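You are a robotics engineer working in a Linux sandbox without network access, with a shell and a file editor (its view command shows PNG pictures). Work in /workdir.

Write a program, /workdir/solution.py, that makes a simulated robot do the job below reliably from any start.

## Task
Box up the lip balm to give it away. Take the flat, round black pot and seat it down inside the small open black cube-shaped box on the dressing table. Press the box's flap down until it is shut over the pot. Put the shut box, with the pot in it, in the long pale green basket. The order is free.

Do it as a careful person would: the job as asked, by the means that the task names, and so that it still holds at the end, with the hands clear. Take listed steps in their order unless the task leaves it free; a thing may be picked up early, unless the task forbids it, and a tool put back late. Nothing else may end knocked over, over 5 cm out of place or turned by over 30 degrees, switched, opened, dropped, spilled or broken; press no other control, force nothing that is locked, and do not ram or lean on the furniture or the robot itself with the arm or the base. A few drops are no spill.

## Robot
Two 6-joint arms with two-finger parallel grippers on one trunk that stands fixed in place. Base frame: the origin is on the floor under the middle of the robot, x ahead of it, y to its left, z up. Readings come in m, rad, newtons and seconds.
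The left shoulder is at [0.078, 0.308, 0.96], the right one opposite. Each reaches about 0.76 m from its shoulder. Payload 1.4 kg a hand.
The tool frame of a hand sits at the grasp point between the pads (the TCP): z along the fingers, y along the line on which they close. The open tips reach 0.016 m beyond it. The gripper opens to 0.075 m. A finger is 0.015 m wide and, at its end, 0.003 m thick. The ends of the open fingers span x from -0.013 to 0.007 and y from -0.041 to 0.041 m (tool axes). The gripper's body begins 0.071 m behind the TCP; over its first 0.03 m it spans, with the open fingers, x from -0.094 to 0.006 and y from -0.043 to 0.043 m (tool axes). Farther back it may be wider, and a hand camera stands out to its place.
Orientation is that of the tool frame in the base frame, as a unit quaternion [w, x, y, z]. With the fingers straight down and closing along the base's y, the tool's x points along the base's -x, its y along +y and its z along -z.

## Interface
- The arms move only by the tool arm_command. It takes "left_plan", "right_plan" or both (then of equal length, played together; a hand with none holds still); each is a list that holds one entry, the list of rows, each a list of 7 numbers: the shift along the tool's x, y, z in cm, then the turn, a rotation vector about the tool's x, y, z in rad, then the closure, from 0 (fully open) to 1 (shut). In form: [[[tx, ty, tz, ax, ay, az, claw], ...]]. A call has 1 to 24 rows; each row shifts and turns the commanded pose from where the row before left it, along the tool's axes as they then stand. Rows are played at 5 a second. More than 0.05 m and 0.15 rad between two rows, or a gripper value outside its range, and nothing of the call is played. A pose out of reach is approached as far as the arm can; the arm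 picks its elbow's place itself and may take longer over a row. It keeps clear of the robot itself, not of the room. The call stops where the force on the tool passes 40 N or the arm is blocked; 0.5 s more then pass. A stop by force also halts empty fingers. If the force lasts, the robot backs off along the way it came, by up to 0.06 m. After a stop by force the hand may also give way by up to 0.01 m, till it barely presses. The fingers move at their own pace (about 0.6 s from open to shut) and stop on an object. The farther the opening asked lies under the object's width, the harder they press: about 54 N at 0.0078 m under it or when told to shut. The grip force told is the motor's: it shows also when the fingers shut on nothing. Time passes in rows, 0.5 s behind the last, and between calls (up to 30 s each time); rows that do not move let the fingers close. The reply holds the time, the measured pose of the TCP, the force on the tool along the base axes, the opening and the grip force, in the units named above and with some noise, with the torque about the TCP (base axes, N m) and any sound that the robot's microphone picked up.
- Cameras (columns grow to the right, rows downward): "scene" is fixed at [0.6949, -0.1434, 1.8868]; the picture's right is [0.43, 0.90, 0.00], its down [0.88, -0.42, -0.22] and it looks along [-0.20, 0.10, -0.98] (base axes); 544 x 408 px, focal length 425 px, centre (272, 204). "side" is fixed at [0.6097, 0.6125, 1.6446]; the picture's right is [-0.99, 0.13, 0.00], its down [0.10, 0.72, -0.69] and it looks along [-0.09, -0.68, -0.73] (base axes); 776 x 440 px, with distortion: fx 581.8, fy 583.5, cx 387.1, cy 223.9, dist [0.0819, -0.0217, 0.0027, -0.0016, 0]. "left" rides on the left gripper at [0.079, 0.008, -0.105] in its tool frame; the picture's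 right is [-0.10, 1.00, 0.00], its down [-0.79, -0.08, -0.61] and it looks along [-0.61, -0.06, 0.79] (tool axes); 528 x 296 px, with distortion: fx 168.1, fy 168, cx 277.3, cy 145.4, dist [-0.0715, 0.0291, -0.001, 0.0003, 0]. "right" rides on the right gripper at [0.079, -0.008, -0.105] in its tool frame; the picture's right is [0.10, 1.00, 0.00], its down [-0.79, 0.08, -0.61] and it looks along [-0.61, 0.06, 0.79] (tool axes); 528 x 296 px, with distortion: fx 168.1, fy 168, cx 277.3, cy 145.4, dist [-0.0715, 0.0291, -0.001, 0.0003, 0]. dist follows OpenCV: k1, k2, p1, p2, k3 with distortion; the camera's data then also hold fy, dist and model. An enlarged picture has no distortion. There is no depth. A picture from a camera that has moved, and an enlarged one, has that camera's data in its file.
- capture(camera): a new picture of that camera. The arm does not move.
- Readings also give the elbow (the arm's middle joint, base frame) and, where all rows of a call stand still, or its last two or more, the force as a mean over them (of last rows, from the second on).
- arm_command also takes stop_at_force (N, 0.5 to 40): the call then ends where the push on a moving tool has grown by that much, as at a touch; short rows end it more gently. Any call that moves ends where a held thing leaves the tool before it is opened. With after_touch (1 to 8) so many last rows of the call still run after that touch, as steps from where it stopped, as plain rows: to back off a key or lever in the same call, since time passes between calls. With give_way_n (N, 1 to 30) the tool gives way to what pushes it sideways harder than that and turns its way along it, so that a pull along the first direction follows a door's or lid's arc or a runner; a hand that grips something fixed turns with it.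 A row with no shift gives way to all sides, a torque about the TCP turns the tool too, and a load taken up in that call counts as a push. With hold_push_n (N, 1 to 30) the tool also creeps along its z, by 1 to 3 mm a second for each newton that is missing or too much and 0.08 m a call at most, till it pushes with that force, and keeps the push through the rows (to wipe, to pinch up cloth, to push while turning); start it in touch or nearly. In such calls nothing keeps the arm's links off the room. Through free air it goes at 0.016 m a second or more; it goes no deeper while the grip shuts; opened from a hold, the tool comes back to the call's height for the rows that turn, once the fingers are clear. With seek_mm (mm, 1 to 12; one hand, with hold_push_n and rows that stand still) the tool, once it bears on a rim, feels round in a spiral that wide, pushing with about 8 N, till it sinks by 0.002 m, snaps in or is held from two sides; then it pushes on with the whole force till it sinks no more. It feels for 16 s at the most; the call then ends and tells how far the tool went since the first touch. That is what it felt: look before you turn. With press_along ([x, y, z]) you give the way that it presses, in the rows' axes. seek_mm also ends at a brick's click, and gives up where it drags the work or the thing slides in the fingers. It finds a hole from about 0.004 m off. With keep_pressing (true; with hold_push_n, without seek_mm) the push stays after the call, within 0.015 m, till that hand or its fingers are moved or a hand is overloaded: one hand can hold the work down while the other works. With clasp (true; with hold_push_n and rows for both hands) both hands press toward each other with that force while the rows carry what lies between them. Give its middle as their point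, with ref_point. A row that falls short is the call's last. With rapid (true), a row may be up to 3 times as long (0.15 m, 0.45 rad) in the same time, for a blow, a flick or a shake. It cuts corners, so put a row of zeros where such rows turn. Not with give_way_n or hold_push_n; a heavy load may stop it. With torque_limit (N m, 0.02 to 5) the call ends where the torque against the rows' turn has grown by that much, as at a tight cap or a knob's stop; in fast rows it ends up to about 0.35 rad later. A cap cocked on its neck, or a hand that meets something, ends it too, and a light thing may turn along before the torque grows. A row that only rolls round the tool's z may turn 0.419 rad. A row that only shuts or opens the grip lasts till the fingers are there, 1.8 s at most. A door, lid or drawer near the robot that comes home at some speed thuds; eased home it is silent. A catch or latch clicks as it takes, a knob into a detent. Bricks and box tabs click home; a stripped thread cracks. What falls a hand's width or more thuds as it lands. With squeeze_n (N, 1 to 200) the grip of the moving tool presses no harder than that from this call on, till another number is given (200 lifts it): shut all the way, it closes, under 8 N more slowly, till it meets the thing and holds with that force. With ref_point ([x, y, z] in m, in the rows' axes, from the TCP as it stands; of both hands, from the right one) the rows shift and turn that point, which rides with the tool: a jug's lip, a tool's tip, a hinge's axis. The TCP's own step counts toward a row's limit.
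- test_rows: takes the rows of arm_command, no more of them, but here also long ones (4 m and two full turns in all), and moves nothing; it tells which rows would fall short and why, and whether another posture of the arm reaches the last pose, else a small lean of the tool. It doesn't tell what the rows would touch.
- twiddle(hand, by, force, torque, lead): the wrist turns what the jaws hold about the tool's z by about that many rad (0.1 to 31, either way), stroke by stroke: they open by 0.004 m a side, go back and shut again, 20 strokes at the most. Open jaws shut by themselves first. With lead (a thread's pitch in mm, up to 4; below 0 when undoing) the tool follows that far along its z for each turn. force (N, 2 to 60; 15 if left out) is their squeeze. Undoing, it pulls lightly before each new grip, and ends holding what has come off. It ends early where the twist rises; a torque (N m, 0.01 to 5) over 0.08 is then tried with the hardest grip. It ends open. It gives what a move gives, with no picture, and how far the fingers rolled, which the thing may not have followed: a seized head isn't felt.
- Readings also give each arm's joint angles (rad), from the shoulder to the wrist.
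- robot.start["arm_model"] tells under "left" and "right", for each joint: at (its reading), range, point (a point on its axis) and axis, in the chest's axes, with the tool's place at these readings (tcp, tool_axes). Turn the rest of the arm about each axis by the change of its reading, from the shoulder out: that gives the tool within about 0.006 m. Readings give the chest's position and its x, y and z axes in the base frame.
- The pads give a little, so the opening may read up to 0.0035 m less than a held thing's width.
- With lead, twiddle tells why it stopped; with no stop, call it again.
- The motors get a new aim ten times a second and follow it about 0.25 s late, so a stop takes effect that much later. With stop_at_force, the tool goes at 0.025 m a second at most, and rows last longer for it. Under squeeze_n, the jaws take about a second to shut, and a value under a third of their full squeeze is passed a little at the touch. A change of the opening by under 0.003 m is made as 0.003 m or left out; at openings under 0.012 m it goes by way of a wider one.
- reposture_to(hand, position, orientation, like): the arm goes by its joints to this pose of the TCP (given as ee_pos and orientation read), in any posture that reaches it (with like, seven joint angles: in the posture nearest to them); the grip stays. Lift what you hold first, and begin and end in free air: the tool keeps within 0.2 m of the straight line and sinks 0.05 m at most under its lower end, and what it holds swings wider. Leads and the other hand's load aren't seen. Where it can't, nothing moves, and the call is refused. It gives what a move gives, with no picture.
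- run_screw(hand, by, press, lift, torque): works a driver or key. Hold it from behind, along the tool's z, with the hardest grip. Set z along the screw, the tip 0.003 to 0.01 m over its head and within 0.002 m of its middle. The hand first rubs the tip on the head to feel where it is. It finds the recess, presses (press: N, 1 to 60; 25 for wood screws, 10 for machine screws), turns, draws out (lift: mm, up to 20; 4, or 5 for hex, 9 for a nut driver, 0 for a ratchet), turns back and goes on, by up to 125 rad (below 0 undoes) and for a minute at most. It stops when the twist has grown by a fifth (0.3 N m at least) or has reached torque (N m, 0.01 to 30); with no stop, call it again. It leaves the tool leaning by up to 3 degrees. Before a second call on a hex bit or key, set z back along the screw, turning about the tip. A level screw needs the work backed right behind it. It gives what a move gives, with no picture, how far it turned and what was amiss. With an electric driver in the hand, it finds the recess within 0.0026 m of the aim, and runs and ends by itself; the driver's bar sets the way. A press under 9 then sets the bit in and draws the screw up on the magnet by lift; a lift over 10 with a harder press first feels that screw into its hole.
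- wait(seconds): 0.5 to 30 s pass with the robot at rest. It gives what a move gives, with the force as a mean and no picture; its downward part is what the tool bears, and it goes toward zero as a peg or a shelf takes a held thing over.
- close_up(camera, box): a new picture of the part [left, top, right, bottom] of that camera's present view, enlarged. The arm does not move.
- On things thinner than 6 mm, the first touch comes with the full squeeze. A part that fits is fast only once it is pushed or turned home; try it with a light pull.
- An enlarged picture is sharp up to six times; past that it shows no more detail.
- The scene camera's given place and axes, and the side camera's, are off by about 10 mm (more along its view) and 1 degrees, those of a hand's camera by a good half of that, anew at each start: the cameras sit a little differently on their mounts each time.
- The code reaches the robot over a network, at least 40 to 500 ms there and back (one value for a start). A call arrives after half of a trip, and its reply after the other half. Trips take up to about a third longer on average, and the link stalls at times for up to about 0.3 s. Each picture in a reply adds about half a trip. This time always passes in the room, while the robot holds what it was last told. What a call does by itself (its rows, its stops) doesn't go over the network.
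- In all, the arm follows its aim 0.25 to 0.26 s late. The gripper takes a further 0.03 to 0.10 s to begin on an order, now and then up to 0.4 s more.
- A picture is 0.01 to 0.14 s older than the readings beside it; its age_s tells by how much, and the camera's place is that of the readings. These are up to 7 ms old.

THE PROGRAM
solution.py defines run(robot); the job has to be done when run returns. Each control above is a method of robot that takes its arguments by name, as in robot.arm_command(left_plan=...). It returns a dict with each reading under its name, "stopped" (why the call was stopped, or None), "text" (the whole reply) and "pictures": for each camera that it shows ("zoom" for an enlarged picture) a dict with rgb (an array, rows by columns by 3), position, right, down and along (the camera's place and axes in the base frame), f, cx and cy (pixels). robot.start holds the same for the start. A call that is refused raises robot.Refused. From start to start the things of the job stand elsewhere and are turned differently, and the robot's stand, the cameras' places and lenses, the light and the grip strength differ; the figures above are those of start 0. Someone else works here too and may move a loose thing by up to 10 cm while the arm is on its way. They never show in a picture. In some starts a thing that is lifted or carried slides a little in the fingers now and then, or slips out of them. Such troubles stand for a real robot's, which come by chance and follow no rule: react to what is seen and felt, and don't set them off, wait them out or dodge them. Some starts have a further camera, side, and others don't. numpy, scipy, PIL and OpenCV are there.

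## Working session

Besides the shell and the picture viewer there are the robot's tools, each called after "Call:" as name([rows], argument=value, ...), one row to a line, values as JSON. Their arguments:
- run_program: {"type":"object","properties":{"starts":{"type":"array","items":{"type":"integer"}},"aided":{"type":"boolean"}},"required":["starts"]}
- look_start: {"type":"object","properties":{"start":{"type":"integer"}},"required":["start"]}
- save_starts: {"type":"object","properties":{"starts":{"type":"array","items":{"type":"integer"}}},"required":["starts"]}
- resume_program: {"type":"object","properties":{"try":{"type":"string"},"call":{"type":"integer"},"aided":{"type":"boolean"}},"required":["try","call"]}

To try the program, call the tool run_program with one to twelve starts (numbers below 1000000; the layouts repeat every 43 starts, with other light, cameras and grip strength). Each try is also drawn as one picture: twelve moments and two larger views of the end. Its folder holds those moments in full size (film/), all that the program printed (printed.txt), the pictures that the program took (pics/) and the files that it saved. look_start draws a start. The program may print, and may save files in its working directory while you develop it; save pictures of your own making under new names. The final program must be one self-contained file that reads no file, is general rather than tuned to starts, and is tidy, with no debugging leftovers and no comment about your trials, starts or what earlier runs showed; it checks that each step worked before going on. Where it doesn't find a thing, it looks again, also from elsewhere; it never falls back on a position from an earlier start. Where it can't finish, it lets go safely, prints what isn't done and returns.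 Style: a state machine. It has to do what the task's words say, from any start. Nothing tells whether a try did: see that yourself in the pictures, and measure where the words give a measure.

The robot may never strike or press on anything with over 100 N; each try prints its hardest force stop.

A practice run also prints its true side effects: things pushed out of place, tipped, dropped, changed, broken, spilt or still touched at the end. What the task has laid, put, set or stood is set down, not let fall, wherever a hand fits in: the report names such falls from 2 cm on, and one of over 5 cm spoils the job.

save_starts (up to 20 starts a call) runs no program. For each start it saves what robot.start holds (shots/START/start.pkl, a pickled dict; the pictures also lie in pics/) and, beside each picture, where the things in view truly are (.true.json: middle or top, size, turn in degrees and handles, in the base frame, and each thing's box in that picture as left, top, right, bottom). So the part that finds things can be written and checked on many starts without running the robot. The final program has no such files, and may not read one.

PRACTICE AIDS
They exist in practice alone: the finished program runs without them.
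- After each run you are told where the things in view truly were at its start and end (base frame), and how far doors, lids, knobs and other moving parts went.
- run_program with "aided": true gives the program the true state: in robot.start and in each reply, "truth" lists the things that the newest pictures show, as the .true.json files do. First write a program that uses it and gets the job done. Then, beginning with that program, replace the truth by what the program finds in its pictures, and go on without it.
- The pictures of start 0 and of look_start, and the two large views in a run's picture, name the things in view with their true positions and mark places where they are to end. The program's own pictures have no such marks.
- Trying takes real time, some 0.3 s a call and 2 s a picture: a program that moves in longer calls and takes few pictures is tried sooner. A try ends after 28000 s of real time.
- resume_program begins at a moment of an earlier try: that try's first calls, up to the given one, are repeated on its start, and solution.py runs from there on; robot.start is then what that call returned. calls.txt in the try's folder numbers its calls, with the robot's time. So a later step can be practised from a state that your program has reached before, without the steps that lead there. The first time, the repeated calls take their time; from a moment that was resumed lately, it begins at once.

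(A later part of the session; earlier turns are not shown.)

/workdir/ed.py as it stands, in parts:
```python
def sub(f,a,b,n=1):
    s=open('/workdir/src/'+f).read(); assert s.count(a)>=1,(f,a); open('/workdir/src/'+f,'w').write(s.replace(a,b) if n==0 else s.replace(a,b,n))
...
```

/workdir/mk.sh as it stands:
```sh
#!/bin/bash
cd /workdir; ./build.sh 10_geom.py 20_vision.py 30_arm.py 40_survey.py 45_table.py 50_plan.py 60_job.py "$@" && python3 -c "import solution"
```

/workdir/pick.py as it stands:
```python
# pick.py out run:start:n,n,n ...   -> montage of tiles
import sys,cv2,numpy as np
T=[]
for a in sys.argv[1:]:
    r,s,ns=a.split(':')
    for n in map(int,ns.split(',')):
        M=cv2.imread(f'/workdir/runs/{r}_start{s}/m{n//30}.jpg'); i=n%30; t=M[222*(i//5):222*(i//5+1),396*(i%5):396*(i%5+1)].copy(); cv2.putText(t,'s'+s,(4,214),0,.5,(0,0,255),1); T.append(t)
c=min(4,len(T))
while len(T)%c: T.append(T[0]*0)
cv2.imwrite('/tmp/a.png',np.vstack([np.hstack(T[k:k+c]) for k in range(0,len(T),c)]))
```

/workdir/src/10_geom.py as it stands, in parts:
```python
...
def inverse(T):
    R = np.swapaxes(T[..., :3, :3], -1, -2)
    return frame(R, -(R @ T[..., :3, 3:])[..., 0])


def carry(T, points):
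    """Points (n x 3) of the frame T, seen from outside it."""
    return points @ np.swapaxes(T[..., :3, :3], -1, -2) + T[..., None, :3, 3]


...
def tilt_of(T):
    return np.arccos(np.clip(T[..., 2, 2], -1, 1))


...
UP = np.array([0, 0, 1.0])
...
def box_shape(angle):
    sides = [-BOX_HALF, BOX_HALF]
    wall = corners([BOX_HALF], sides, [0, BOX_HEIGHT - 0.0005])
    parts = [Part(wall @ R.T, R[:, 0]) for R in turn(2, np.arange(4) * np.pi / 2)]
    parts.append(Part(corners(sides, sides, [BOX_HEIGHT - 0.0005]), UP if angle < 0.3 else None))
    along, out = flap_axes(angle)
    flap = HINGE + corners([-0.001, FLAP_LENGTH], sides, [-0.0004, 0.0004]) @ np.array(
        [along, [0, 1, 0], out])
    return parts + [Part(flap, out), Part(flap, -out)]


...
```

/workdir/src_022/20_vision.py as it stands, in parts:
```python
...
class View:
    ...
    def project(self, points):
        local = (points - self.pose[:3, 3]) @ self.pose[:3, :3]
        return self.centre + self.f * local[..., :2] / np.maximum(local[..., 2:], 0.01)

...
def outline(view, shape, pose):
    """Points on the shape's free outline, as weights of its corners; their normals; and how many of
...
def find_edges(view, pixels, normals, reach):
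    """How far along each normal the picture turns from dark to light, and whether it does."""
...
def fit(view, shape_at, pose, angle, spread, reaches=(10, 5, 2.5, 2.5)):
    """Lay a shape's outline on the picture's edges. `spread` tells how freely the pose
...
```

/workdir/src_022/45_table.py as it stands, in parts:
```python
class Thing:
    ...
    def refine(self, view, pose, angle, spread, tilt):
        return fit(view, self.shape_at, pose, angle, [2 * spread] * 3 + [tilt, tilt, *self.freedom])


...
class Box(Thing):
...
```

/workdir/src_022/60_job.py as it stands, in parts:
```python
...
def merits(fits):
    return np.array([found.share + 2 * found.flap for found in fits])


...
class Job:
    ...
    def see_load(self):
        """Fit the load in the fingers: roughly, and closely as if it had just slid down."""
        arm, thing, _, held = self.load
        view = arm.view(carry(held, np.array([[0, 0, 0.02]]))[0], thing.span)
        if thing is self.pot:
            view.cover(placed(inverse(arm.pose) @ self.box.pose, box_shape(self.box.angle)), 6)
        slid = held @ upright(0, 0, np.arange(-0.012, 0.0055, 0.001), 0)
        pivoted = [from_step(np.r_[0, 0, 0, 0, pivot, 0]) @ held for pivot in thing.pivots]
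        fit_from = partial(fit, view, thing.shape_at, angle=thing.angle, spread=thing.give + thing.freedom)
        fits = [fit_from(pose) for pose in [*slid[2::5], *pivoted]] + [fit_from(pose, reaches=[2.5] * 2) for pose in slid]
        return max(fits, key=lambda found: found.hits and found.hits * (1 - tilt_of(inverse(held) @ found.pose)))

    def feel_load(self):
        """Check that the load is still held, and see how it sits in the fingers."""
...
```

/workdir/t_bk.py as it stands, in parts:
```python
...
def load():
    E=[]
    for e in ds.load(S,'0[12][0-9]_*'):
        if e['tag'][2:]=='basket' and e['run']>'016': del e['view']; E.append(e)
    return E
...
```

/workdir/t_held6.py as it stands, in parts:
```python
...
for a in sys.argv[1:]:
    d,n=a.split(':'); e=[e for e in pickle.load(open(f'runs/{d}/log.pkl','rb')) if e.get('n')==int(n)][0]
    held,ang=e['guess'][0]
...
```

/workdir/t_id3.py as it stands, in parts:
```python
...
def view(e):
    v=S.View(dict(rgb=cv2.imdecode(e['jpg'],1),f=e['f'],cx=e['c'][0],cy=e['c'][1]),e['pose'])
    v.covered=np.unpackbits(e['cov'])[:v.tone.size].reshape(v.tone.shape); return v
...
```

View /tmp/a.png

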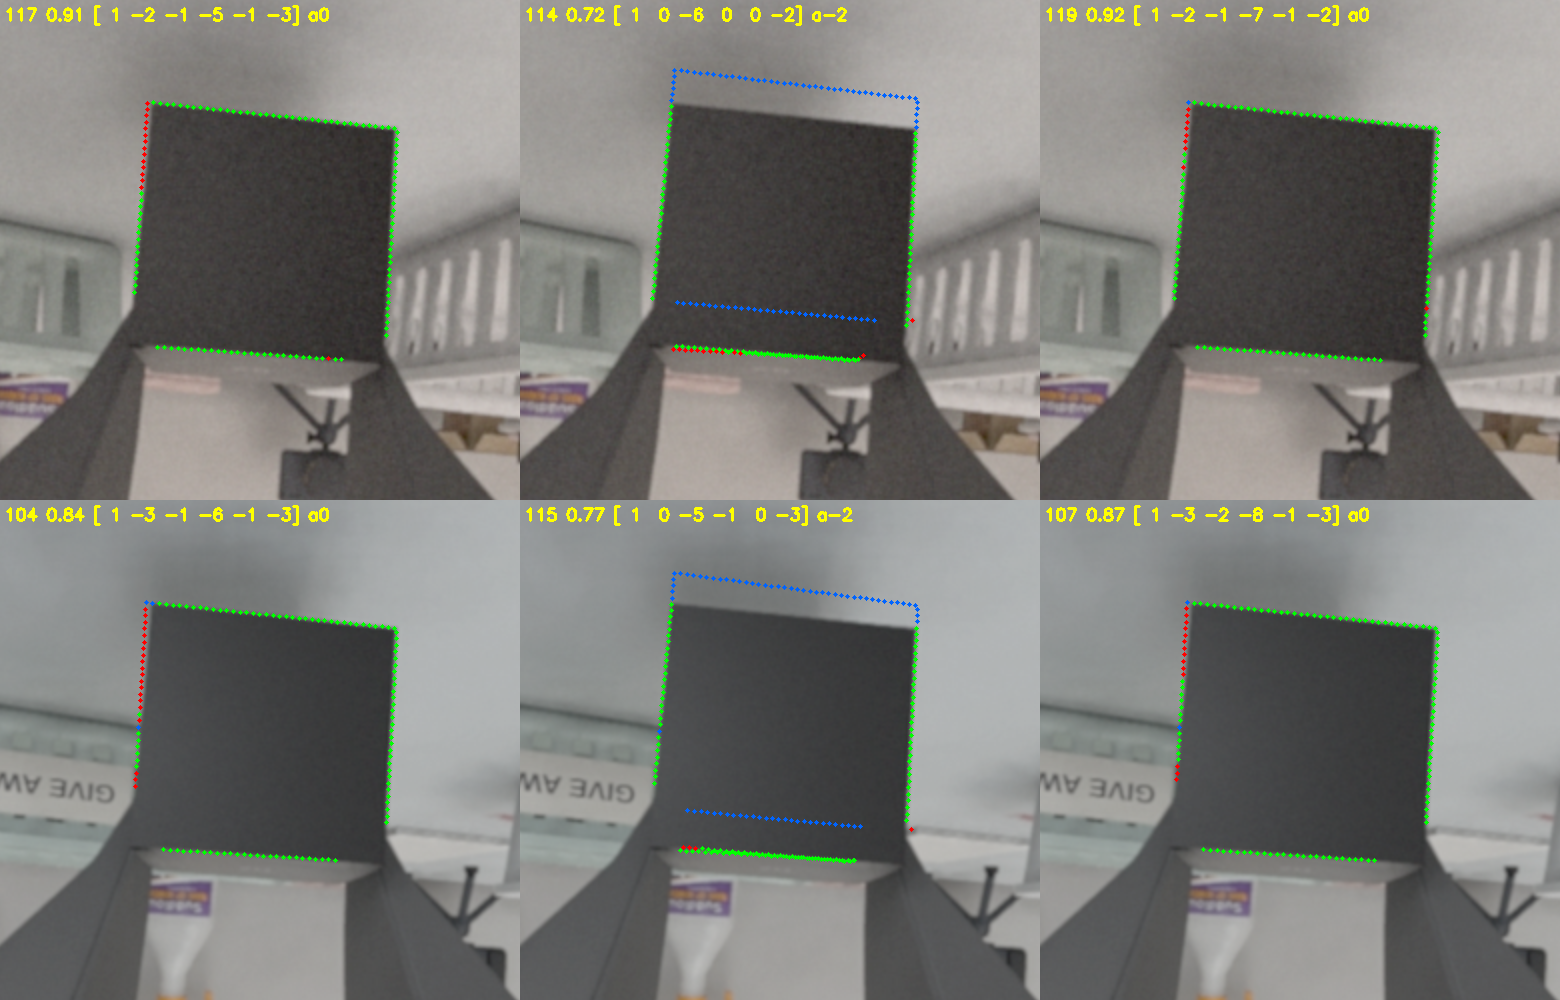

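```bash
cd /workdir && export OMP_NUM_THREADS=1 OPENBLAS_NUM_THREADS=1 && python3 - <<'E'
from ed import *
sub('10_geom.py','UP if angle < 0.3 else None','-UP if angle < 0.1 else None')
E
./mk.sh; time python3 t_held4.py; cat > t_held5.py <<'E'
import pickle,numpy as np
np.set_printoptions(precision=2,suppress=True,linewidth=200)
D=pickle.load(open('/tmp/held4.pkl','rb'))
V={'old':lambda r:r[:,0]*(1-r[:,1]),'hs':lambda r:r[:,0]*r[:,4]*(1-2*r[:,1]),'prior':lambda r:r[:,0]*r[:,4]*(1-2*r[:,1]-10*abs(r[:,5]))}
for k,r in D:
    if not len(r): continue
    b=[r[f(r).argmax()] for f in V.values()]
    if max(abs(x[5]) for x in b)>.003 or np.ptp([x[5] for x in b])>.0015 or max(x[1] for x in b)>.07: print(k[:3],int(np.degrees(k[3])),' | '.join('h%d t%.0f up%.1f l%.2f s%.2f'%(x[0],np.degrees(x[1]),x[5]*1000,x[3],x[4]) for x in b))
E
python3 t_held5.py
```

```text
313
('019_start18', 14, 'box') 105 h153 t4 up-1.6 l0.02 s0.93 | h153 t4 up-1.6 l0.02 s0.93 | h153 t4 up-1.6 l0.02 s0.93
('019_start18', 45, 'box') 0 h140 t5 up0.1 l0.02 s1.01 | h140 t5 up0.1 l0.02 s1.01 | h140 t5 up0.1 l0.02 s1.01
('019_start22', 13, 'box') 104 h73 t2 up-3.5 l0.02 s0.99 | h73 t2 up-3.5 l0.02 s0.99 | h73 t2 up-3.5 l0.02 s0.99
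('019_start23', 40, 'box') 0 h145 t5 up-4.0 l0.06 s1.01 | h145 t5 up-4.0 l0.06 s1.01 | h145 t5 up-4.0 l0.06 s1.01
('019_start24', 33, 'box') 0 h104 t0 up-0.4 l0.06 s0.78 | h113 t5 up0.2 l0.04 s0.88 | h113 t5 up0.2 l0.04 s0.88
('019_start25', 33, 'box') 0 h141 t6 up-0.2 l0.08 s1.01 | h141 t6 up-0.2 l0.08 s1.02 | h141 t6 up-0.2 l0.08 s1.02
('019_start28', 13, 'box') 104 h176 t1 up-6.0 l0.02 s1.05 | h176 t1 up-6.0 l0.02 s1.05 | h176 t1 up-6.0 l0.02 s1.05
('019_start28', 41, 'box') 0 h142 t5 up-0.1 l0.02 s1.06 | h142 t5 up-0.1 l0.02 s1.06 | h142 t5 up-0.1 l0.02 s1.06
('020_start20', 37, 'box') 0 h118 t8 up1.1 l0.07 s1.00 | h118 t8 up1.1 l0.07 s1.00 | h118 t8 up1.1 l0.07 s1.00
('020_start29', 18, 'pot') 0 h124 t0 up3.5 l0.02 s0.87 | h124 t0 up3.5 l0.02 s0.87 | h124 t0 up3.5 l0.02 s0.87
('020_start31', 57, 'box') 0 h116 t5 up-0.1 l0.04 s0.87 | h116 t5 up-0.0 l0.04 s0.89 | h116 t5 up-0.0 l0.04 s0.89
('020_start37', 98, 'box') 0 h118 t6 up2.1 l0.04 s0.82 | h118 t6 up2.1 l0.04 s0.82 | h118 t6 up2.1 l0.04 s0.82
('020_start37', 132, 'box') 0 h119 t4 up-1.4 l0.04 s0.88 | h119 t4 up-1.4 l0.04 s0.88 | h119 t4 up-1.4 l0.04 s0.88
('021_start0', 44, 'box') 0 h131 t6 up2.4 l0.01 s0.98 | h131 t6 up2.4 l0.01 s0.98 | h131 t6 up2.4 l0.01 s0.98
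('021_start37', 33, 'box') 0 h137 t4 up2.0 l0.02 s0.92 | h137 t4 up2.0 l0.02 s0.92 | h137 t4 up2.0 l0.02 s0.92
('021_start38', 20, 'box') 105 h93 t0 up3.4 l0.02 s0.99 | h93 t0 up3.4 l0.02 s0.99 | h93 t0 up3.4 l0.02 s0.99
('021_start38', 91, 'box') 0 h115 t5 up1.5 l0.03 s0.90 | h115 t5 up1.5 l0.03 s0.90 | h115 t5 up1.5 l0.03 s0.90
('021_start38', 93, 'box') 0 h122 t2 up6.0 l0.05 s0.89 | h122 t2 up6.0 l0.05 s0.89 | h122 t2 up6.0 l0.05 s0.89
('021_start39', 24, 'pot') 0 h74 t1 up-3.4 l0.02 s0.55 | h74 t1 up-3.4 l0.02 s0.55 | h74 t1 up-3.4 l0.02 s0.55
('021_start4', 38, 'box') 0 h133 t4 up0.7 l0.10 s1.02 | h133 t4 up0.7 l0.10 s1.02 | h133 t4 up0.7 l0.10 s1.02
('021_start4', 40, 'box') 0 h117 t2 up3.7 l0.08 s0.85 | h117 t2 up3.7 l0.08 s0.85 | h117 t2 up3.7 l0.08 s0.85
('021_start40', 141, 'box') 97 h30 t4 up3.4 l0.34 s0.24 | h30 t4 up3.4 l0.34 s0.24 | h30 t4 up3.4 l0.34 s0.24
('021_start40', 142, 'box') 97 h31 t5 up3.3 l0.40 s0.24 | h31 t5 up3.3 l0.40 s0.24 | h31 t5 up3.3 l0.40 s0.24
('021_start42', 52, 'box') 0 h113 t1 up0.7 l0.02 s0.95 | h122 t5 up-0.4 l0.02 s1.05 | h122 t5 up-0.4 l0.02 s1.05
('022_start38', 11, 'box') 104 h18 t1 up5.5 l0.70 s0.10 | h18 t1 up5.5 l0.70 s0.10 | h18 t1 up5.5 l0.70 s0.10
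('022_start38', 12, 'box') 104 h24 t2 up12.6 l0.66 s0.13 | h24 t2 up12.6 l0.66 s0.13 | h22 t2 up1.9 l0.69 s0.13
('022_start40', 51, 'pot') 0 h107 t0 up5.2 l0.08 s0.78 | h107 t0 up5.2 l0.08 s0.78 | h107 t0 up5.2 l0.08 s0.78
('022_start83', 43, 'box') 0 h123 t1 up-5.3 l0.09 s0.92 | h123 t1 up-5.3 l0.09 s0.92 | h123 t1 up-5.3 l0.09 s0.92
('023_start149', 64, 'box') 0 h131 t0 up3.6 l0.02 s0.98 | h131 t0 up3.6 l0.02 s0.98 | h131 t0 up3.6 l0.02 s0.98
('023_start149', 72, 'box') 0 h129 t6 up1.6 l0.02 s0.96 | h127 t6 up1.3 l0.02 s0.97 | h127 t6 up1.3 l0.02 s0.97
('023_start149', 74, 'box') 0 h150 t6 up12.0 l0.01 s1.02 | h150 t6 up12.0 l0.01 s1.02 | h150 t6 up12.0 l0.01 s1.02
('023_start160', 55, 'box') 0 h133 t5 up1.1 l0.08 s0.97 | h133 t5 up1.1 l0.08 s0.97 | h133 t5 up1.1 l0.08 s0.97
('023_start160', 64, 'box') 0 h121 t4 up0.9 l0.09 s0.92 | h121 t4 up0.9 l0.09 s0.92 | h121 t4 up0.9 l0.09 s0.92
('023_start160', 73, 'box') 0 h133 t4 up0.9 l0.09 s0.97 | h133 t4 up0.9 l0.09 s0.97 | h133 t4 up0.9 l0.09 s0.97
('023_start160', 83, 'box') 0 h135 t4 up1.2 l0.09 s0.95 | h134 t4 up1.0 l0.09 s0.95 | h134 t4 up1.0 l0.09 s0.95
('023_start160', 90, 'box') 0 h128 t5 up1.0 l0.04 s0.96 | h128 t5 up1.0 l0.04 s0.96 | h128 t5 up1.0 l0.04 s0.96
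('023_start38', 45, 'box') 0 h143 t13 up3.2 l0.02 s0.99 | h106 t3 up-0.2 l0.04 s0.82 | h106 t3 up-0.2 l0.04 s0.82
('023_start40', 40, 'box') 0 h127 t8 up-1.3 l0.02 s0.95 | h127 t8 up-1.3 l0.02 s0.95 | h127 t8 up-1.3 l0.02 s0.95
('023_start83', 47, 'box') 0 h118 t1 up-5.5 l0.09 s0.89 | h118 t1 up-5.5 l0.09 s0.89 | h118 t1 up-5.5 l0.09 s0.89
real	0m44.713s
user	1m24.787s
sys	0m0.440s
```

```bash
cd /workdir && export OMP_NUM_THREADS=1 OPENBLAS_NUM_THREADS=1 && python3 - <<'E'
from ed import *
sub('60_job.py','''        return max(fits, key=lambda found: found.hits and found.hits * (1 - tilt_of(inverse(held) @ found.pose)))
''','''        return max(fits, key=lambda found: found.hits and
                   found.hits * found.share * (1 - 2 * tilt_of(inverse(held) @ found.pose)))
''')
E
./mk.sh; cat t_id3.py; time timeout 560 python3 t_id3.py | tail -30
```

```text
import sys,solution as S,ds,types,numpy as np,pickle,os,time,cv2
from multiprocessing import Pool
np.set_printoptions(precision=2,suppress=True,linewidth=200)
def cases(pat):
    seen=set()
    for e in ds.load(S,pat):
        if e['tag']!='scene' or e['cap'] is None: continue
        v=e['view'](); h,w=v.tone.shape; T=e['truth']
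        if 'lip balm box' not in T or 'lip balm box flap' not in T: continue
        spot=np.r_[e['guess'][-1][0][:2,3],S.TABLE] if 0 else v.on_level([[w/2,h/2]],S.TABLE+.025)[0]-[0,0,.025]
        d={k:np.linalg.norm(spot[:2]-T[k]['centre'][:2]) for k in('lip balm box','lip balm pot') if k in T}
        shut=T['lip balm box flap']['now']<5; inb=T['lip balm box']['centre'][2]>.772
        kind=('basket' if inb else 'shut' if shut else 'box') if d['lip balm box']<.04 else 'pot' if d.get('lip balm pot',1)<.04 else 'other' if min(d.values())>.09 else None
        cam='scene' if v.pose[2,3]>1.75 else 'side' if v.pose[2,3]>1.4 else 'hand'
        key=(e['run'].split('_')[1],kind,tuple(np.round(spot[:2]/.012)),d.get('lip balm pot',1)<.04,cam)
        if key in seen or kind is None: continue
        seen.add(key); e=dict(e); del e['view']
        yield dict(e=e,kind=kind,cam=cam,spot=spot,shut=shut,full=d.get('lip balm pot',1)<.04)
def view(e):
    v=S.View(dict(rgb=cv2.imdecode(e['jpg'],1),f=e['f'],cx=e['c'][0],cy=e['c'][1]),e['pose'])
    v.covered=np.unpackbits(e['cov'])[:v.tone.size].reshape(v.tone.shape); return v
def table(p):
    v=S.View(p,S.camera_pose(p)); t=S.Table(v); t.basket=S.Basket(S.find_green_basket(v,t.inward>0)[1]); return t
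def one(c):
    e,kind,shut=c['e'],c['kind'],c['shut']; v=view(e); T=e['truth']
    lb=S.Box(None); lb.angle=0; j=types.SimpleNamespace(last_box=lb if shut else None,shut=bool(shut),pressed=bool(shut),packed=bool(c["full"] and kind!="pot"),table=table(e["cap"]))
    t=time.process_time(); s=S.Job.identify(j,v,c['spot'],0); t=time.process_time()-t
    got=s.thing.name+('0' if s.thing.angle==0 and s.thing.name=='box' else '')
    ye=abs(np.degrees(S.wrap(S.yaw_of(s.thing.pose)-np.radians(T['lip balm box']['yaw']+90),np.pi/2 if shut else 2*np.pi))) if s.share and kind in('box','shut','basket') else 0
    return got,s.share,ye,s.filled,t
if __name__=='__main__':
    C=[c for c in cases(sys.argv[1]) if len(sys.argv)<3 or c['kind'] in sys.argv[2]]; R={}
    for c,(got,sh,ye,fl,t) in zip(C,Pool(2).map(one,C)):
        kind=c['kind']; R.setdefault((c['cam'],kind),[]).append((sh,ye,t))
        if (kind!='other' and (got!={'box':'box','shut':'box0','pot':'pot','basket':'box0'}[kind] or sh<.7)) or 8<ye%90<82 or (kind=='other' and sh>.58) or (kind=='box' and fl is not None and fl!=c['full']):
            print(c['e']['run'],c['e']['n'],c['cam'],kind,got,'%.2f yaw %.0f'%(sh,ye),fl,c['full'])
    for k in sorted(R): a=np.array(R[k]); print(k,len(a),np.sort(a[:,0])[[0,len(a)//10,len(a)//2,-1]],'t %.1f'%a[:,2].mean())Traceback (most recent call last):
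  File "/workdir/t_id3.py", line 32, in <module>
    C=[c for c in cases(sys.argv[1]) if len(sys.argv)<3 or c['kind'] in sys.argv[2]]; R={}
                        ~~~~~~~~^^^
IndexError: list index out of range

real	0m0.399s
user	0m0.371s
sys	0m0.028s
```

```bash
cd /workdir && export OMP_NUM_THREADS=1 OPENBLAS_NUM_THREADS=1 && time timeout 570 python3 t_id3.py '02[1-3]_*' | tail -30
```

```text
021_start39 15 scene box box 0.67 yaw 1 False False
021_start40 12 scene basket box 0.54 yaw 178 False False
021_start40 29 side basket box 0.49 yaw 86 None False
021_start40 34 hand pot pot 0.00 yaw 0 None True
021_start40 56 hand pot pot 0.00 yaw 0 None True
021_start40 114 hand basket pot 0.00 yaw 0 None False
023_start182 31 scene box box 0.86 yaw 179 True False
023_start182 34 scene box box 0.87 yaw 179 True False
023_start193 0 scene box box 0.52 yaw 90 False False
023_start193 55 scene basket pot 0.00 yaw 0 None True
023_start193 58 scene other box0 0.59 yaw 0 None False
('hand', 'basket') 1 [0. 0. 0. 0.] t 0.3
('hand', 'other') 14 [0.   0.   0.   0.43] t 0.3
('hand', 'pot') 6 [0.   0.   0.93 0.96] t 0.3
('scene', 'basket') 39 [0.   1.01 1.27 1.47] t 0.3
('scene', 'box') 136 [0.52 0.99 1.14 1.46] t 0.3
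('scene', 'other') 48 [0.   0.   0.2  0.59] t 0.4
('scene', 'pot') 32 [0.87 0.92 1.05 1.12] t 0.3
('scene', 'shut') 41 [1.11 1.32 1.4  1.66] t 0.3
('side', 'basket') 1 [0.49 0.49 0.49 0.49] t 0.4
('side', 'box') 1 [0.94 0.94 0.94 0.94] t 0.4
('side', 'other') 3 [0.   0.   0.   0.37] t 0.4
('side', 'pot') 2 [0.85 0.85 0.86 0.86] t 0.4
real	2m55.046s
user	5m35.378s
sys	0m1.134s
```

```bash
cd /workdir && cut -c1-230 runs/023_start182/out.txt | sed -n '18,75p'; python3 pick.py 023:182:8,9,10,11,12,13,14,31 023:193:0,55,56,57 023:38:34,35,36,37
```

```text
    #9 scene 1.16 0.79 0.59 0.76 0.83 0.76 0.14 hits 186 fl 106 sd [0.6 0.3 2. ]
    #10 scene 0.12 0.06 0.10 0.11 0.17 0.14 1.08 hits 144 fl 0 sd [0.3 0.8 2.3]
    #11 scene 0.18 0.15 0.17 0.13 0.16 0.23 0.06 hits 28 fl -0 sd [ 6.9 10.4 18.8]
  pot [589.4 204.8 752. ] box (array([611.3, -35. , 750. ]), 175, 106, array([77.8, 39.5, 52.8,  3.8])) packed False shut False | pot=([0.58, 0.2, 0.764], -90.0, 0) box=([0.605, -0.037, 0.77], 86.0, 0) flap=105.0
CHOOSE t=33 real=42 
MOVE_BOX t=33 real=84 right 5.4 w=0.0432
    #12 r box 0.99 hits 163 fl 105 sd [0.4 0.2 0.4]
      miss [-0.3  0.2  0.2  0.1  0.5  1.3] yaw 175
  take box p35 sw-30 tip [ 0.  0. 18.]
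      lookout p37 sw-31 tip [-14.4   1.3  98.1] low 15
    #13 r box 1.00 hits 186 fl 105 sd [0.3 0.1 0.2]
      miss [ 0.7  0.1 -0.3  0.1 -0.1  0.2] yaw 176
    #14 r box 0.06 hits 10 fl 105 sd [16.  16.   1.3]
  !! Unseen in take: the right camera does not find the box
RECOVER t=64 real=108 
SURVEY t=64 real=108 
    filled 0.043
    filled 0.038
    #15 scene 0.06 0.14 0.12 0.07 0.13 0.10 0.10 hits 31 fl 105 sd [3.2 0.8 6.5]
    #16 scene 0.75 0.73 0.86 0.75 0.84 0.82 0.08 hits 142 fl 110 sd [1.6 0.3 2.1]
    #17 scene 0.11 0.07 0.13 0.15 0.18 0.13 1.05 hits 140 fl 0 sd [0.3 1.  2.6]
    #18 scene 0.19 0.13 0.15 0.12 0.16 0.22 0.08 hits 27 fl -1 sd [ 7.  10.9 19.7]
    #19 scene 0.54 0.54 0.71 0.56 0.62 0.55 0.07 hits 115 fl 103 sd [1.6 0.4 2.5]
  pot [589.4 204.8 752. ] box (array([608.7, -90.3, 750. ]), 139, 105, array([73.9, 30.4, 53.3, 15.4])) packed False shut False | pot=([0.58, 0.2, 0.764], -90.0, 0) box=([0.606, -0.094, 0.77], 50.0, 0) flap=114.1
GET_BEARINGS t=76 real=130 
    #20 r box 0.83 0.72 0.60 0.60 hits 108 fl 105 sd [0.3 0.7 0.5]
      miss [-2.3 -2.5  3.6  1.1  2.   4.6] yaw 139
    #21 l box 0.98 hits 117 fl 109 sd [0.9 0.3 0.7]
      miss [-5.2  8.7  2.7  1.7  2.8  1.1] yaw 140
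SURVEY t=104 real=149 
    filled 0.044
    #22 scene 0.07 0.13 0.16 0.06 0.14 0.09 0.09 hits 36 fl 106 sd [0.7 2.5 4.9]
    #23 scene 0.74 0.73 1.15 0.75 0.84 0.83 0.10 hits 194 fl 115 sd [0.6 0.3 2. ]
    #24 scene 0.12 0.05 0.10 0.11 0.17 0.13 1.08 hits 143 fl 0 sd [0.3 0.9 2.4]
    #25 scene 0.16 0.15 0.16 0.12 0.18 0.23 0.08 hits 30 fl 0 sd [ 6.5  9.8 18.6]
  pot [589.4 204.8 752. ] box (array([611.4, -92.6, 750. ]), 139, 109, array([96.1, 25.3, 53.9,  8.2])) packed False shut False | pot=([0.58, 0.2, 0.764], -90.0, 0) box=([0.606, -0.094, 0.77], 50.0, 0) flap=114.1
CHOOSE t=104 real=161 
MOVE_BOX t=104 real=176 right 7.0 w=0.0432
    #26 r box 1.09 hits 151 fl 109 sd [0.2 0.4 0.3]
      miss [ 3.2 -0.  -0.3 -0.2  0.5  1.3] yaw 139
  take box p50 sw-62 tip [ 4. -0. 18.]
      lookout p51 sw-64 tip [-13.9  12.6  98.2] low 16
    #27 r box 0.94 hits 197 fl 113 sd [0.4 0.1 0.2]
      miss [ 2.3  2.4 -0.7 -0.3  0.2 -0.3] yaw 139
    #28 r box 0.85 hits 164 fl 114 sd [0.3 0.2 0.1]
      miss [-1.8  1.6  0.2  0.  -0.  -0.3] yaw 139
      settle True [-0.6  1.1  0.9] calls 0
      grip moved hand [-0.3 -0.5 -0.6]
      grip moved hand [1.1 0.4 0.1]
    #29 held 0.99 hits 73 fl 114 sd [0.7 0.7 0.8]
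      slid [-3.1 -0.3 -0.2 -0.  -0.  -0. ] tip [ 7.3  0.3 18. ] pitch 50 w 41.8 pot=([0.58, 0.2, 0.764], -90.0, 0) box=([0.607, -0.094, 0.796], 50.0, 2) flap=114.1
  set_down [525. -20. 750.] p50 sw76 cost 5.0 tilt 0
  let_go at [526.4 -17.9 755.1] in box [ 0.  -0.   5.1]
SURVEY t=178 real=249 
    filled 0.053
    filled 0.055
    #30 scene 0.07 0.08 0.11 0.09 0.08 0.09 0.12 hits 20 fl 0 sd [2.4 5.  9.6]
    #31 scene 1.09 0.71 0.56 0.71 0.85 0.75 0.21 hits 177 fl 115 sd [0.6 0.2 2.1]
```

View /tmp/a.png

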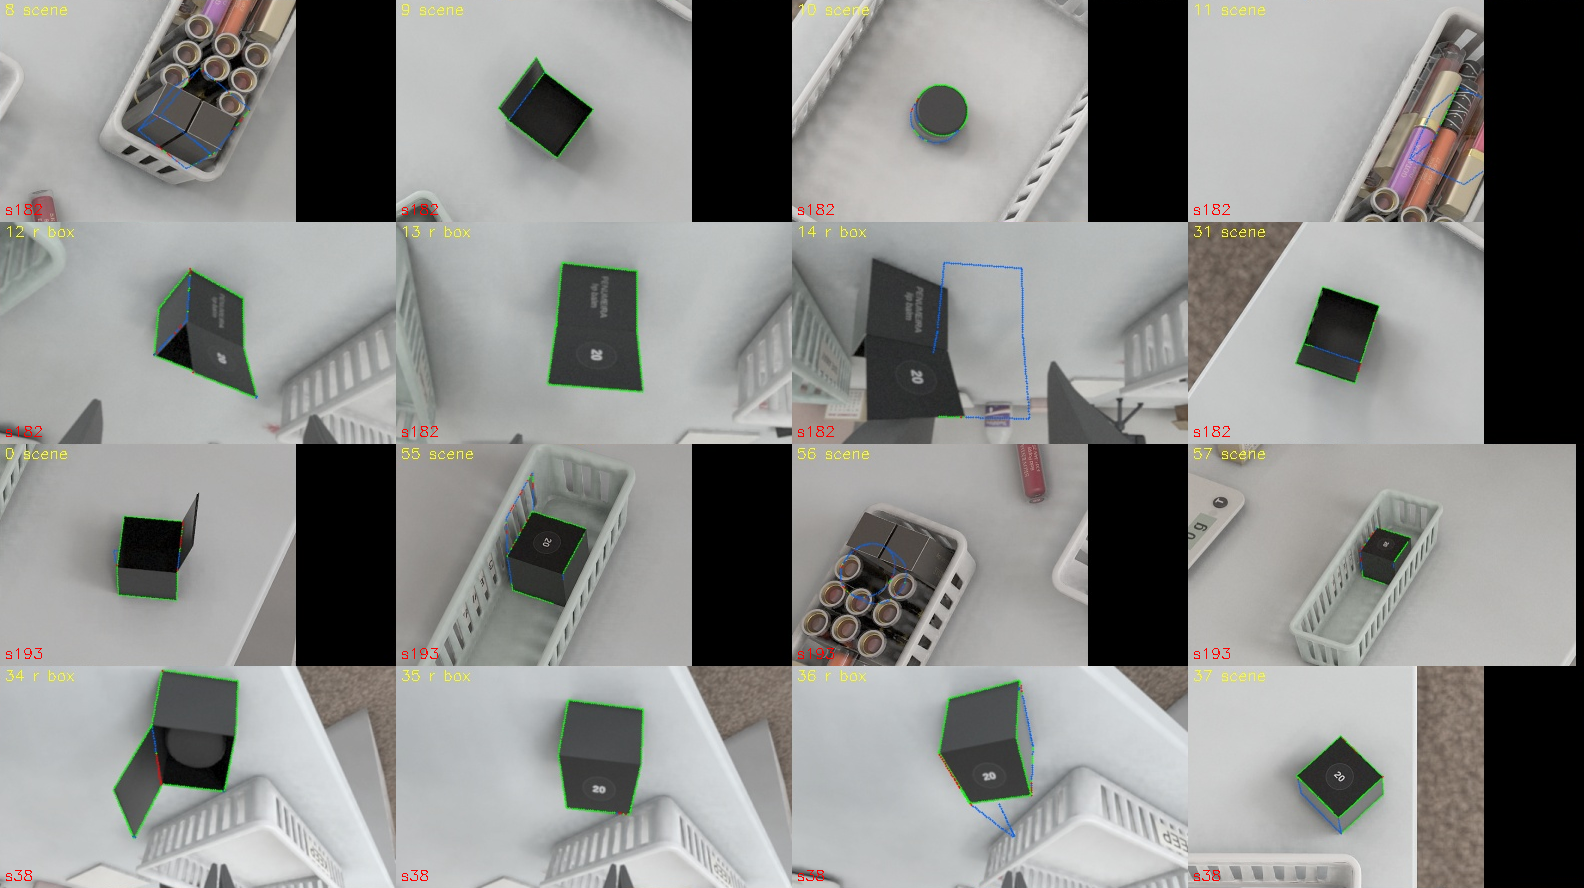

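```bash
cd /workdir && cut -c1-230 runs/023_start193/out.txt | sed -n '1,22p'; grep -n -A14 "#55" runs/023_start193/out.txt | cut -c1-230;  cut -c1-230 runs/023_start38/out.txt | sed -n '104,135p'
```

```text
SURVEY t=0 real=0 
    filled 0.009
    #0 scene 0.25 0.88 0.22 0.28 0.28 0.28 0.15 hits 152 fl 105 sd [1.1 0.6 2.6]
    #1 scene 0.12 0.07 0.08 0.07 0.08 0.11 0.13 hits 19 fl 0 sd [4.2 0.4 8.8]
    #2 scene 0.10 0.11 0.09 0.04 0.12 0.11 1.07 hits 140 fl 0 sd [0.7 0.6 2.5]
  pot [671.  189.6 752. ] box (array([ 632.1, -124.8,  750. ]), 108, 105, array([44.7,  6.7, -6.4, -0.4])) packed False shut False | pot=([0.68, 0.2, 0.764], -90.0, 0) box=([0.637, -0.116, 0.77], 108.0, 0) flap=105.0
GET_BEARINGS t=5 real=10 
    #3 cal right 0.73 0.71 0.72 0.72 0.72 hits 185 fl 0 sd [0.7 0.4 0.2]
    #4 r box 0.49 0.98 0.60 0.50 hits 126 fl 107 sd [0.9 0.2 0.7]
      miss [-19.  -11.5  15.5   0.8   3.2   0.3] yaw -162
    #5 cal left 0.47 0.96 0.96 0.96 0.96 hits 218 fl 0 sd [0.6 0.3 0.2]
    #6 l box 1.04 hits 137 fl 105 sd [0.4 0.5 0.4]
      miss [-8.8 -1.8  7.8  0.9  0.4  1.7] yaw -162
SURVEY t=32 real=31 
    filled 0.010
    #7 scene 0.17 0.22 - - - - - hits 38 fl 105 sd [ 3.3  4.6 12.4]
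    #8 scene 0.26 0.53 0.22 0.26 0.26 0.29 0.14 hits 93 fl 105 sd [1.2 0.7 2.8]
    #9 scene 0.12 0.15 0.12 0.14 0.11 0.11 0.17 hits 24 fl 0 sd [ 5.1  0.4 10.7]
    #10 scene 0.08 0.04 0.11 0.11 0.13 0.12 1.09 hits 142 fl 0 sd [0.6 0.5 2.5]
  pot [671.  189.6 752. ] box None packed False shut False | pot=([0.68, 0.2, 0.764], -90.0, 0) box=([0.637, -0.116, 0.77], 108.0, 0) flap=105.0
SEARCH t=32 real=37 
    filled 0.124
156:    #55 scene 0.15 0.09 0.84 0.13 0.12 0.13 0.11 hits 127 fl 85 sd [1.3 1.  2.3]
157-    #56 scene 0.12 0.08 0.11 0.10 0.10 0.11 0.13 hits 19 fl 0 sd [ 6.2  0.3 12.8]
158-  pot None box None packed True shut True | pot=([0.802, -0.233, 0.766], -150.0, 0) box=([0.802, -0.234, 0.773], -178.0, 0) flap=-0.0
159-SEARCH t=302 real=368 
160-    #57 scene 0.75 0.78 0.35 0.46 0.83 0.87 0.20 hits 81 fl 1 sd [3.3 5.  6. ]
161-    #58 scene 0.37 0.36 0.21 0.33 0.30 0.45 0.12 hits 83 fl -2 sd [4.4 3.8 7.7]
162-    #59 scene 0.38 0.54 0.15 0.31 0.59 0.63 0.16 hits 126 fl 2 sd [2.6 2.7 5.6]
163-    #60 scene 0.36 0.30 0.27 0.25 0.28 0.32 0.26 hits 60 fl 104 sd [3.5 4.6 8. ]
164-    #61 scene 0.79 0.80 0.41 0.45 0.89 0.90 0.23 hits 82 fl 2 sd [3.3 4.9 5.9]
165-  pot None box (array([ 796.8, -209.3,  752. ]), 0, 0, False) packed True shut True | pot=([0.802, -0.233, 0.766], -150.0, 0) box=([0.802, -0.234, 0.773], -178.0, 0) flap=-0.0
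166-FINISH t=302 real=378 
167-Done: the pot is in the shut box, and the box is in the green basket.
    #31 scene 1.03 0.95 0.95 0.51 0.88 0.82 0.20 hits 216 fl 105 sd [0.8 0.8 3.3]
    #32 scene 1.03 0.78 0.93 0.53 0.94 0.83 0.16 hits 213 fl 106 sd [0.7 0.7 3. ]
  pot None box (array([572. , -57.7, 750. ]), -45, 106, array([90. , 40.2, 45.6, -8.9])) packed True shut False | pot=([0.558, -0.038, 0.763], -148.0, 0) box=([0.559, -0.037, 0.77], -135.0, 0) flap=105.1
CHOOSE t=236 real=284 
SHUT_FLAP t=236 real=284 right 0.4 w=None
    #33 r box 0.91 1.05 1.04 0.67 hits 196 fl 105 sd [0.2 0.4 0.3]
      miss [ 1.4  3.8  0.8  0.2 -0.2 -0.1] yaw -45
    #34 r box 1.13 hits 218 fl 105 sd [0.2 0.2 0.2]
      miss [ 2.9 -0.1  0.8  0.1 -0.4 -0.3] yaw -45
   says ['heard: click']
    #35 r box 0.72 0.74 0.96 0.98 0.83 0.59 0.58 hits 155 fl 75 sd [0.2 0.3 0.2]
      miss [-2.9  0.6  1.4  0.  -0.1  0.7] yaw -45
    #36 r box 1.01 hits 182 fl 42 sd [0.2 0.2 0.3]
  !! Unseen in shut_flap: the right camera does not find the box
RECOVER t=269 real=318 
SURVEY t=269 real=318 
    #37 scene 1.01 0.95 0.92 0.92 1.24 1.02 0.18 hits 266 fl 3 sd [0.4 0.5 1.6]
  pot None box (array([572.1, -57.6, 750. ]), -45, 0, False) packed True shut True | pot=([0.558, -0.038, 0.763], -148.0, 0) box=([0.559, -0.037, 0.77], -135.0, 0) flap=-0.0
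GET_BEARINGS t=276 real=328 
    #38 r box 1.08 hits 156 fl -3 sd [0.4 0.5 0.6]
      miss [-28.5   4.4  -0.2  -0.5   1.    0.3] yaw -45
    #39 l box 1.08 hits 150 fl 0 sd [0.4 0.4 0.6]
      miss [-22.5   0.5  -2.8  -2.5  -1.2   1.1] yaw -45
SURVEY t=315 real=360 
    #40 scene 1.16 1.16 0.75 0.75 1.03 1.03 0.17 hits 192 fl 105 sd [0.5 0.4 1.7]
  pot None box (array([572.4, -57.9, 750. ]), 45, 0, False) packed True shut True | pot=([0.558, -0.038, 0.763], -148.0, 0) box=([0.559, -0.037, 0.77], -135.0, 0) flap=-0.0
CHOOSE t=315 real=364 
DELIVER t=315 real=364 right 2.0 w=0.0432
    #41 r basket 0.75 0.49 0.77 0.69 0.58 0.68 0.75 0.26 0.57 0.77 hits 116 fl 0 sd [0.6 0.4 0.5]
      miss [-1.8  3.3  0.7  0.7  0.7 -5.9] yaw 50
    #42 r box 0.75 hits 125 fl -2 sd [0.3 0.6 0.5]
      miss [-0.5 -0.4 -1.3 -2.4 -1.  -0.6] yaw -45
```

```bash
cd /workdir && export OMP_NUM_THREADS=1 OPENBLAS_NUM_THREADS=1 && cat ds.py && cat > t_flap4.py <<'E'
import sys,solution as S,numpy as np,pickle,glob,cv2
from multiprocessing import Pool
import t_id3 as T
np.set_printoptions(precision=2,suppress=True,linewidth=200)
def cases():
    for d in sorted(glob.glob('runs/02[0-9]_*')+glob.glob('runs/019_*')):
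        try: L=pickle.load(open(d+'/log.pkl','rb'))
        except Exception: continue
        for e in L:
            if e['tag'] in('l box','r box') and len(e['guess'])==7 and e['guess'][0][1]==0: yield d[5:],e
def one(c):
    d,e=c; v=T.view(e); b=S.Box(None); pose=e['guess'][0][0]
    fits=[b.refine(v,p,a,.008,.05) if 0 else b.fit(v,p,a,.008) for p,a in e['guess']]
    sc=S.merits(fits)-.03*S.ANY_FLAP
    return d,e['n'],e['truth']['lip balm box flap']['now'],np.degrees(fits[sc.argmax()].angle),sc,[round(np.degrees(f.angle)) for f in fits]
if __name__=='__main__':
    R=Pool(2).map(one,list(cases())); print(len(R))
    for d,n,t,a,sc,an in R:
        if abs(t-a)>3 or (t<3 and sc[0]-sc[2:].max()<.15): print(d,n,t,round(a),sc,an)
E
time python3 t_flap4.py
```

```text
# dataset of logged views
import pickle,glob,cv2,numpy as np
def load(S,pat):
    for d in sorted(glob.glob(f'/workdir/runs/{pat}')):
        try: L=pickle.load(open(d+'/log.pkl','rb'))
        except Exception: continue
        cap=None
        for e in L:
            if e['tag']=='capture': cap=e['pic']
            if e['tag']=='scene': e['cap']=cap
            if 'jpg' in e:
                e['run']=d.split('/')[-1]
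                e['view']=lambda e=e:S.View(dict(rgb=cv2.imdecode(e['jpg'],1),f=e['f'],cx=e['c'][0],cy=e['c'][1]),e['pose'])
                yield e
52
020_start32 32 -0.0 1 [ 1.12  1.12  1.02 -0.04 -0.05 -0.07 -0.08] [1, 1, 45, 0, 0, 0, 0]
020_start34 41 -0.0 42 [ 1.05  0.96  1.15 -0.04 -0.05 -0.07 -0.08] [0, 19, 42, 0, 0, 0, 0]
020_start36 32 -0.0 1 [ 1.11  1.11  1.01 -0.04 -0.05 -0.07 -0.08] [1, 2, 45, 0, 0, 0, 0]
020_start37 25 -0.0 2 [ 1.11  1.11  0.98 -0.04 -0.05 -0.07 -0.08] [1, 2, 45, 0, 0, 0, 0]
020_start37 114 0.0 4 [ 1.05  0.86  0.73  0.31 -0.22 -0.24 -0.04] [4, 16, 46, 75, 105, 130, 155]
020_start37 119 0.0 4 [ 1.03  0.85  0.77  0.34 -0.22 -0.27 -0.03] [4, 17, 46, 75, 105, 130, 155]
021_start36 32 -0.0 1 [ 1.13  1.05  1.03 -0.04 -0.05 -0.07 -0.08] [1, 2, 45, 0, 0, 0, 0]
021_start37 24 -0.0 0 [ 1.11  0.92  0.97 -0.04 -0.05 -0.07 -0.08] [0, 20, 45, 0, 0, 0, 0]
022_start7 32 -0.0 1 [ 1.01  1.12  0.97 -0.04 -0.05 -0.07 -0.08] [0, 1, 50, 0, 0, 0, 0]
022_start83 34 -0.0 0 [ 1.13  1.11  0.99 -0.04 -0.05 -0.07 -0.08] [0, 2, 45, 0, 0, 0, 0]
023_start127 31 -0.0 0 [ 1.07  0.87  0.96 -0.04 -0.05 -0.07 -0.08] [0, 21, 45, 0, 0, 0, 0]
023_start160 44 -0.0 0 [ 1.1   1.11  1.09 -0.04 -0.05 -0.07 -0.08] [0, 0, 47, 0, 0, 0, 0]
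023_start38 35 -0.0 42 [ 1.05  1.01  1.16 -0.04 -0.05 -0.07 -0.08] [0, 23, 42, 0, 0, 0, 0]
023_start40 31 -0.0 1 [ 1.07  1.12  0.94 -0.04 -0.05 -0.07 -0.08] [0, 1, 45, 0, 0, 0, 0]
real	0m7.733s
user	0m11.899s
sys	0m0.641s
```

```bash
cd /workdir && export OMP_NUM_THREADS=1 OPENBLAS_NUM_THREADS=1 && cat > t_dbg.py <<'E'
import sys,pickle,numpy as np,cv2,solution as S,t_id3 as T
def draw(view,shape,pose,txt):
    im=(255*(view.rgb/255)**.6).astype('u1').copy()
    w,n,_=S.outline(view,shape,pose); P=view.project(S.carry(pose,w@np.vstack([p.points for p in shape]))); o,c=S.find_edges(view,P,n,2.5)
    for p,oo,cc in zip(P+.5,o,c): cv2.circle(im,(int(p[0]),int(p[1])),1,(0,255,0) if cc and abs(oo)<.9 else (255,0,0) if cc else (0,100,255),-1)
    h,w=im.shape[:2]; im=im[h//2-140:h//2+140,w//2-140:w//2+140].copy(); cv2.putText(im,txt,(4,16),0,.5,(255,255,0),1); return im
rows=[]
for a in sys.argv[1:]:
    d,n=a.split(':'); e=[e for e in pickle.load(open(f'runs/{d}/log.pkl','rb')) if e.get('n')==int(n)][0]
    v=T.view(e); G=e['guess'][:6]
    rows.append(np.hstack([draw(v,S.box_shape(a),p,'guess') for p,a in G]))
    Fs=[S.Box(None).refine(v,p,a,.012,.015) for p,a in G]
    rows.append(np.hstack([draw(v,S.box_shape(F.angle),F.pose,'%.2f'%F.share) for F in Fs]))
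cv2.imwrite('/tmp/a.png',np.vstack(rows)[...,::-1])
E
python3 t_dbg.py 023_start193:0 023_start193:55
```

```text
(no output)
```

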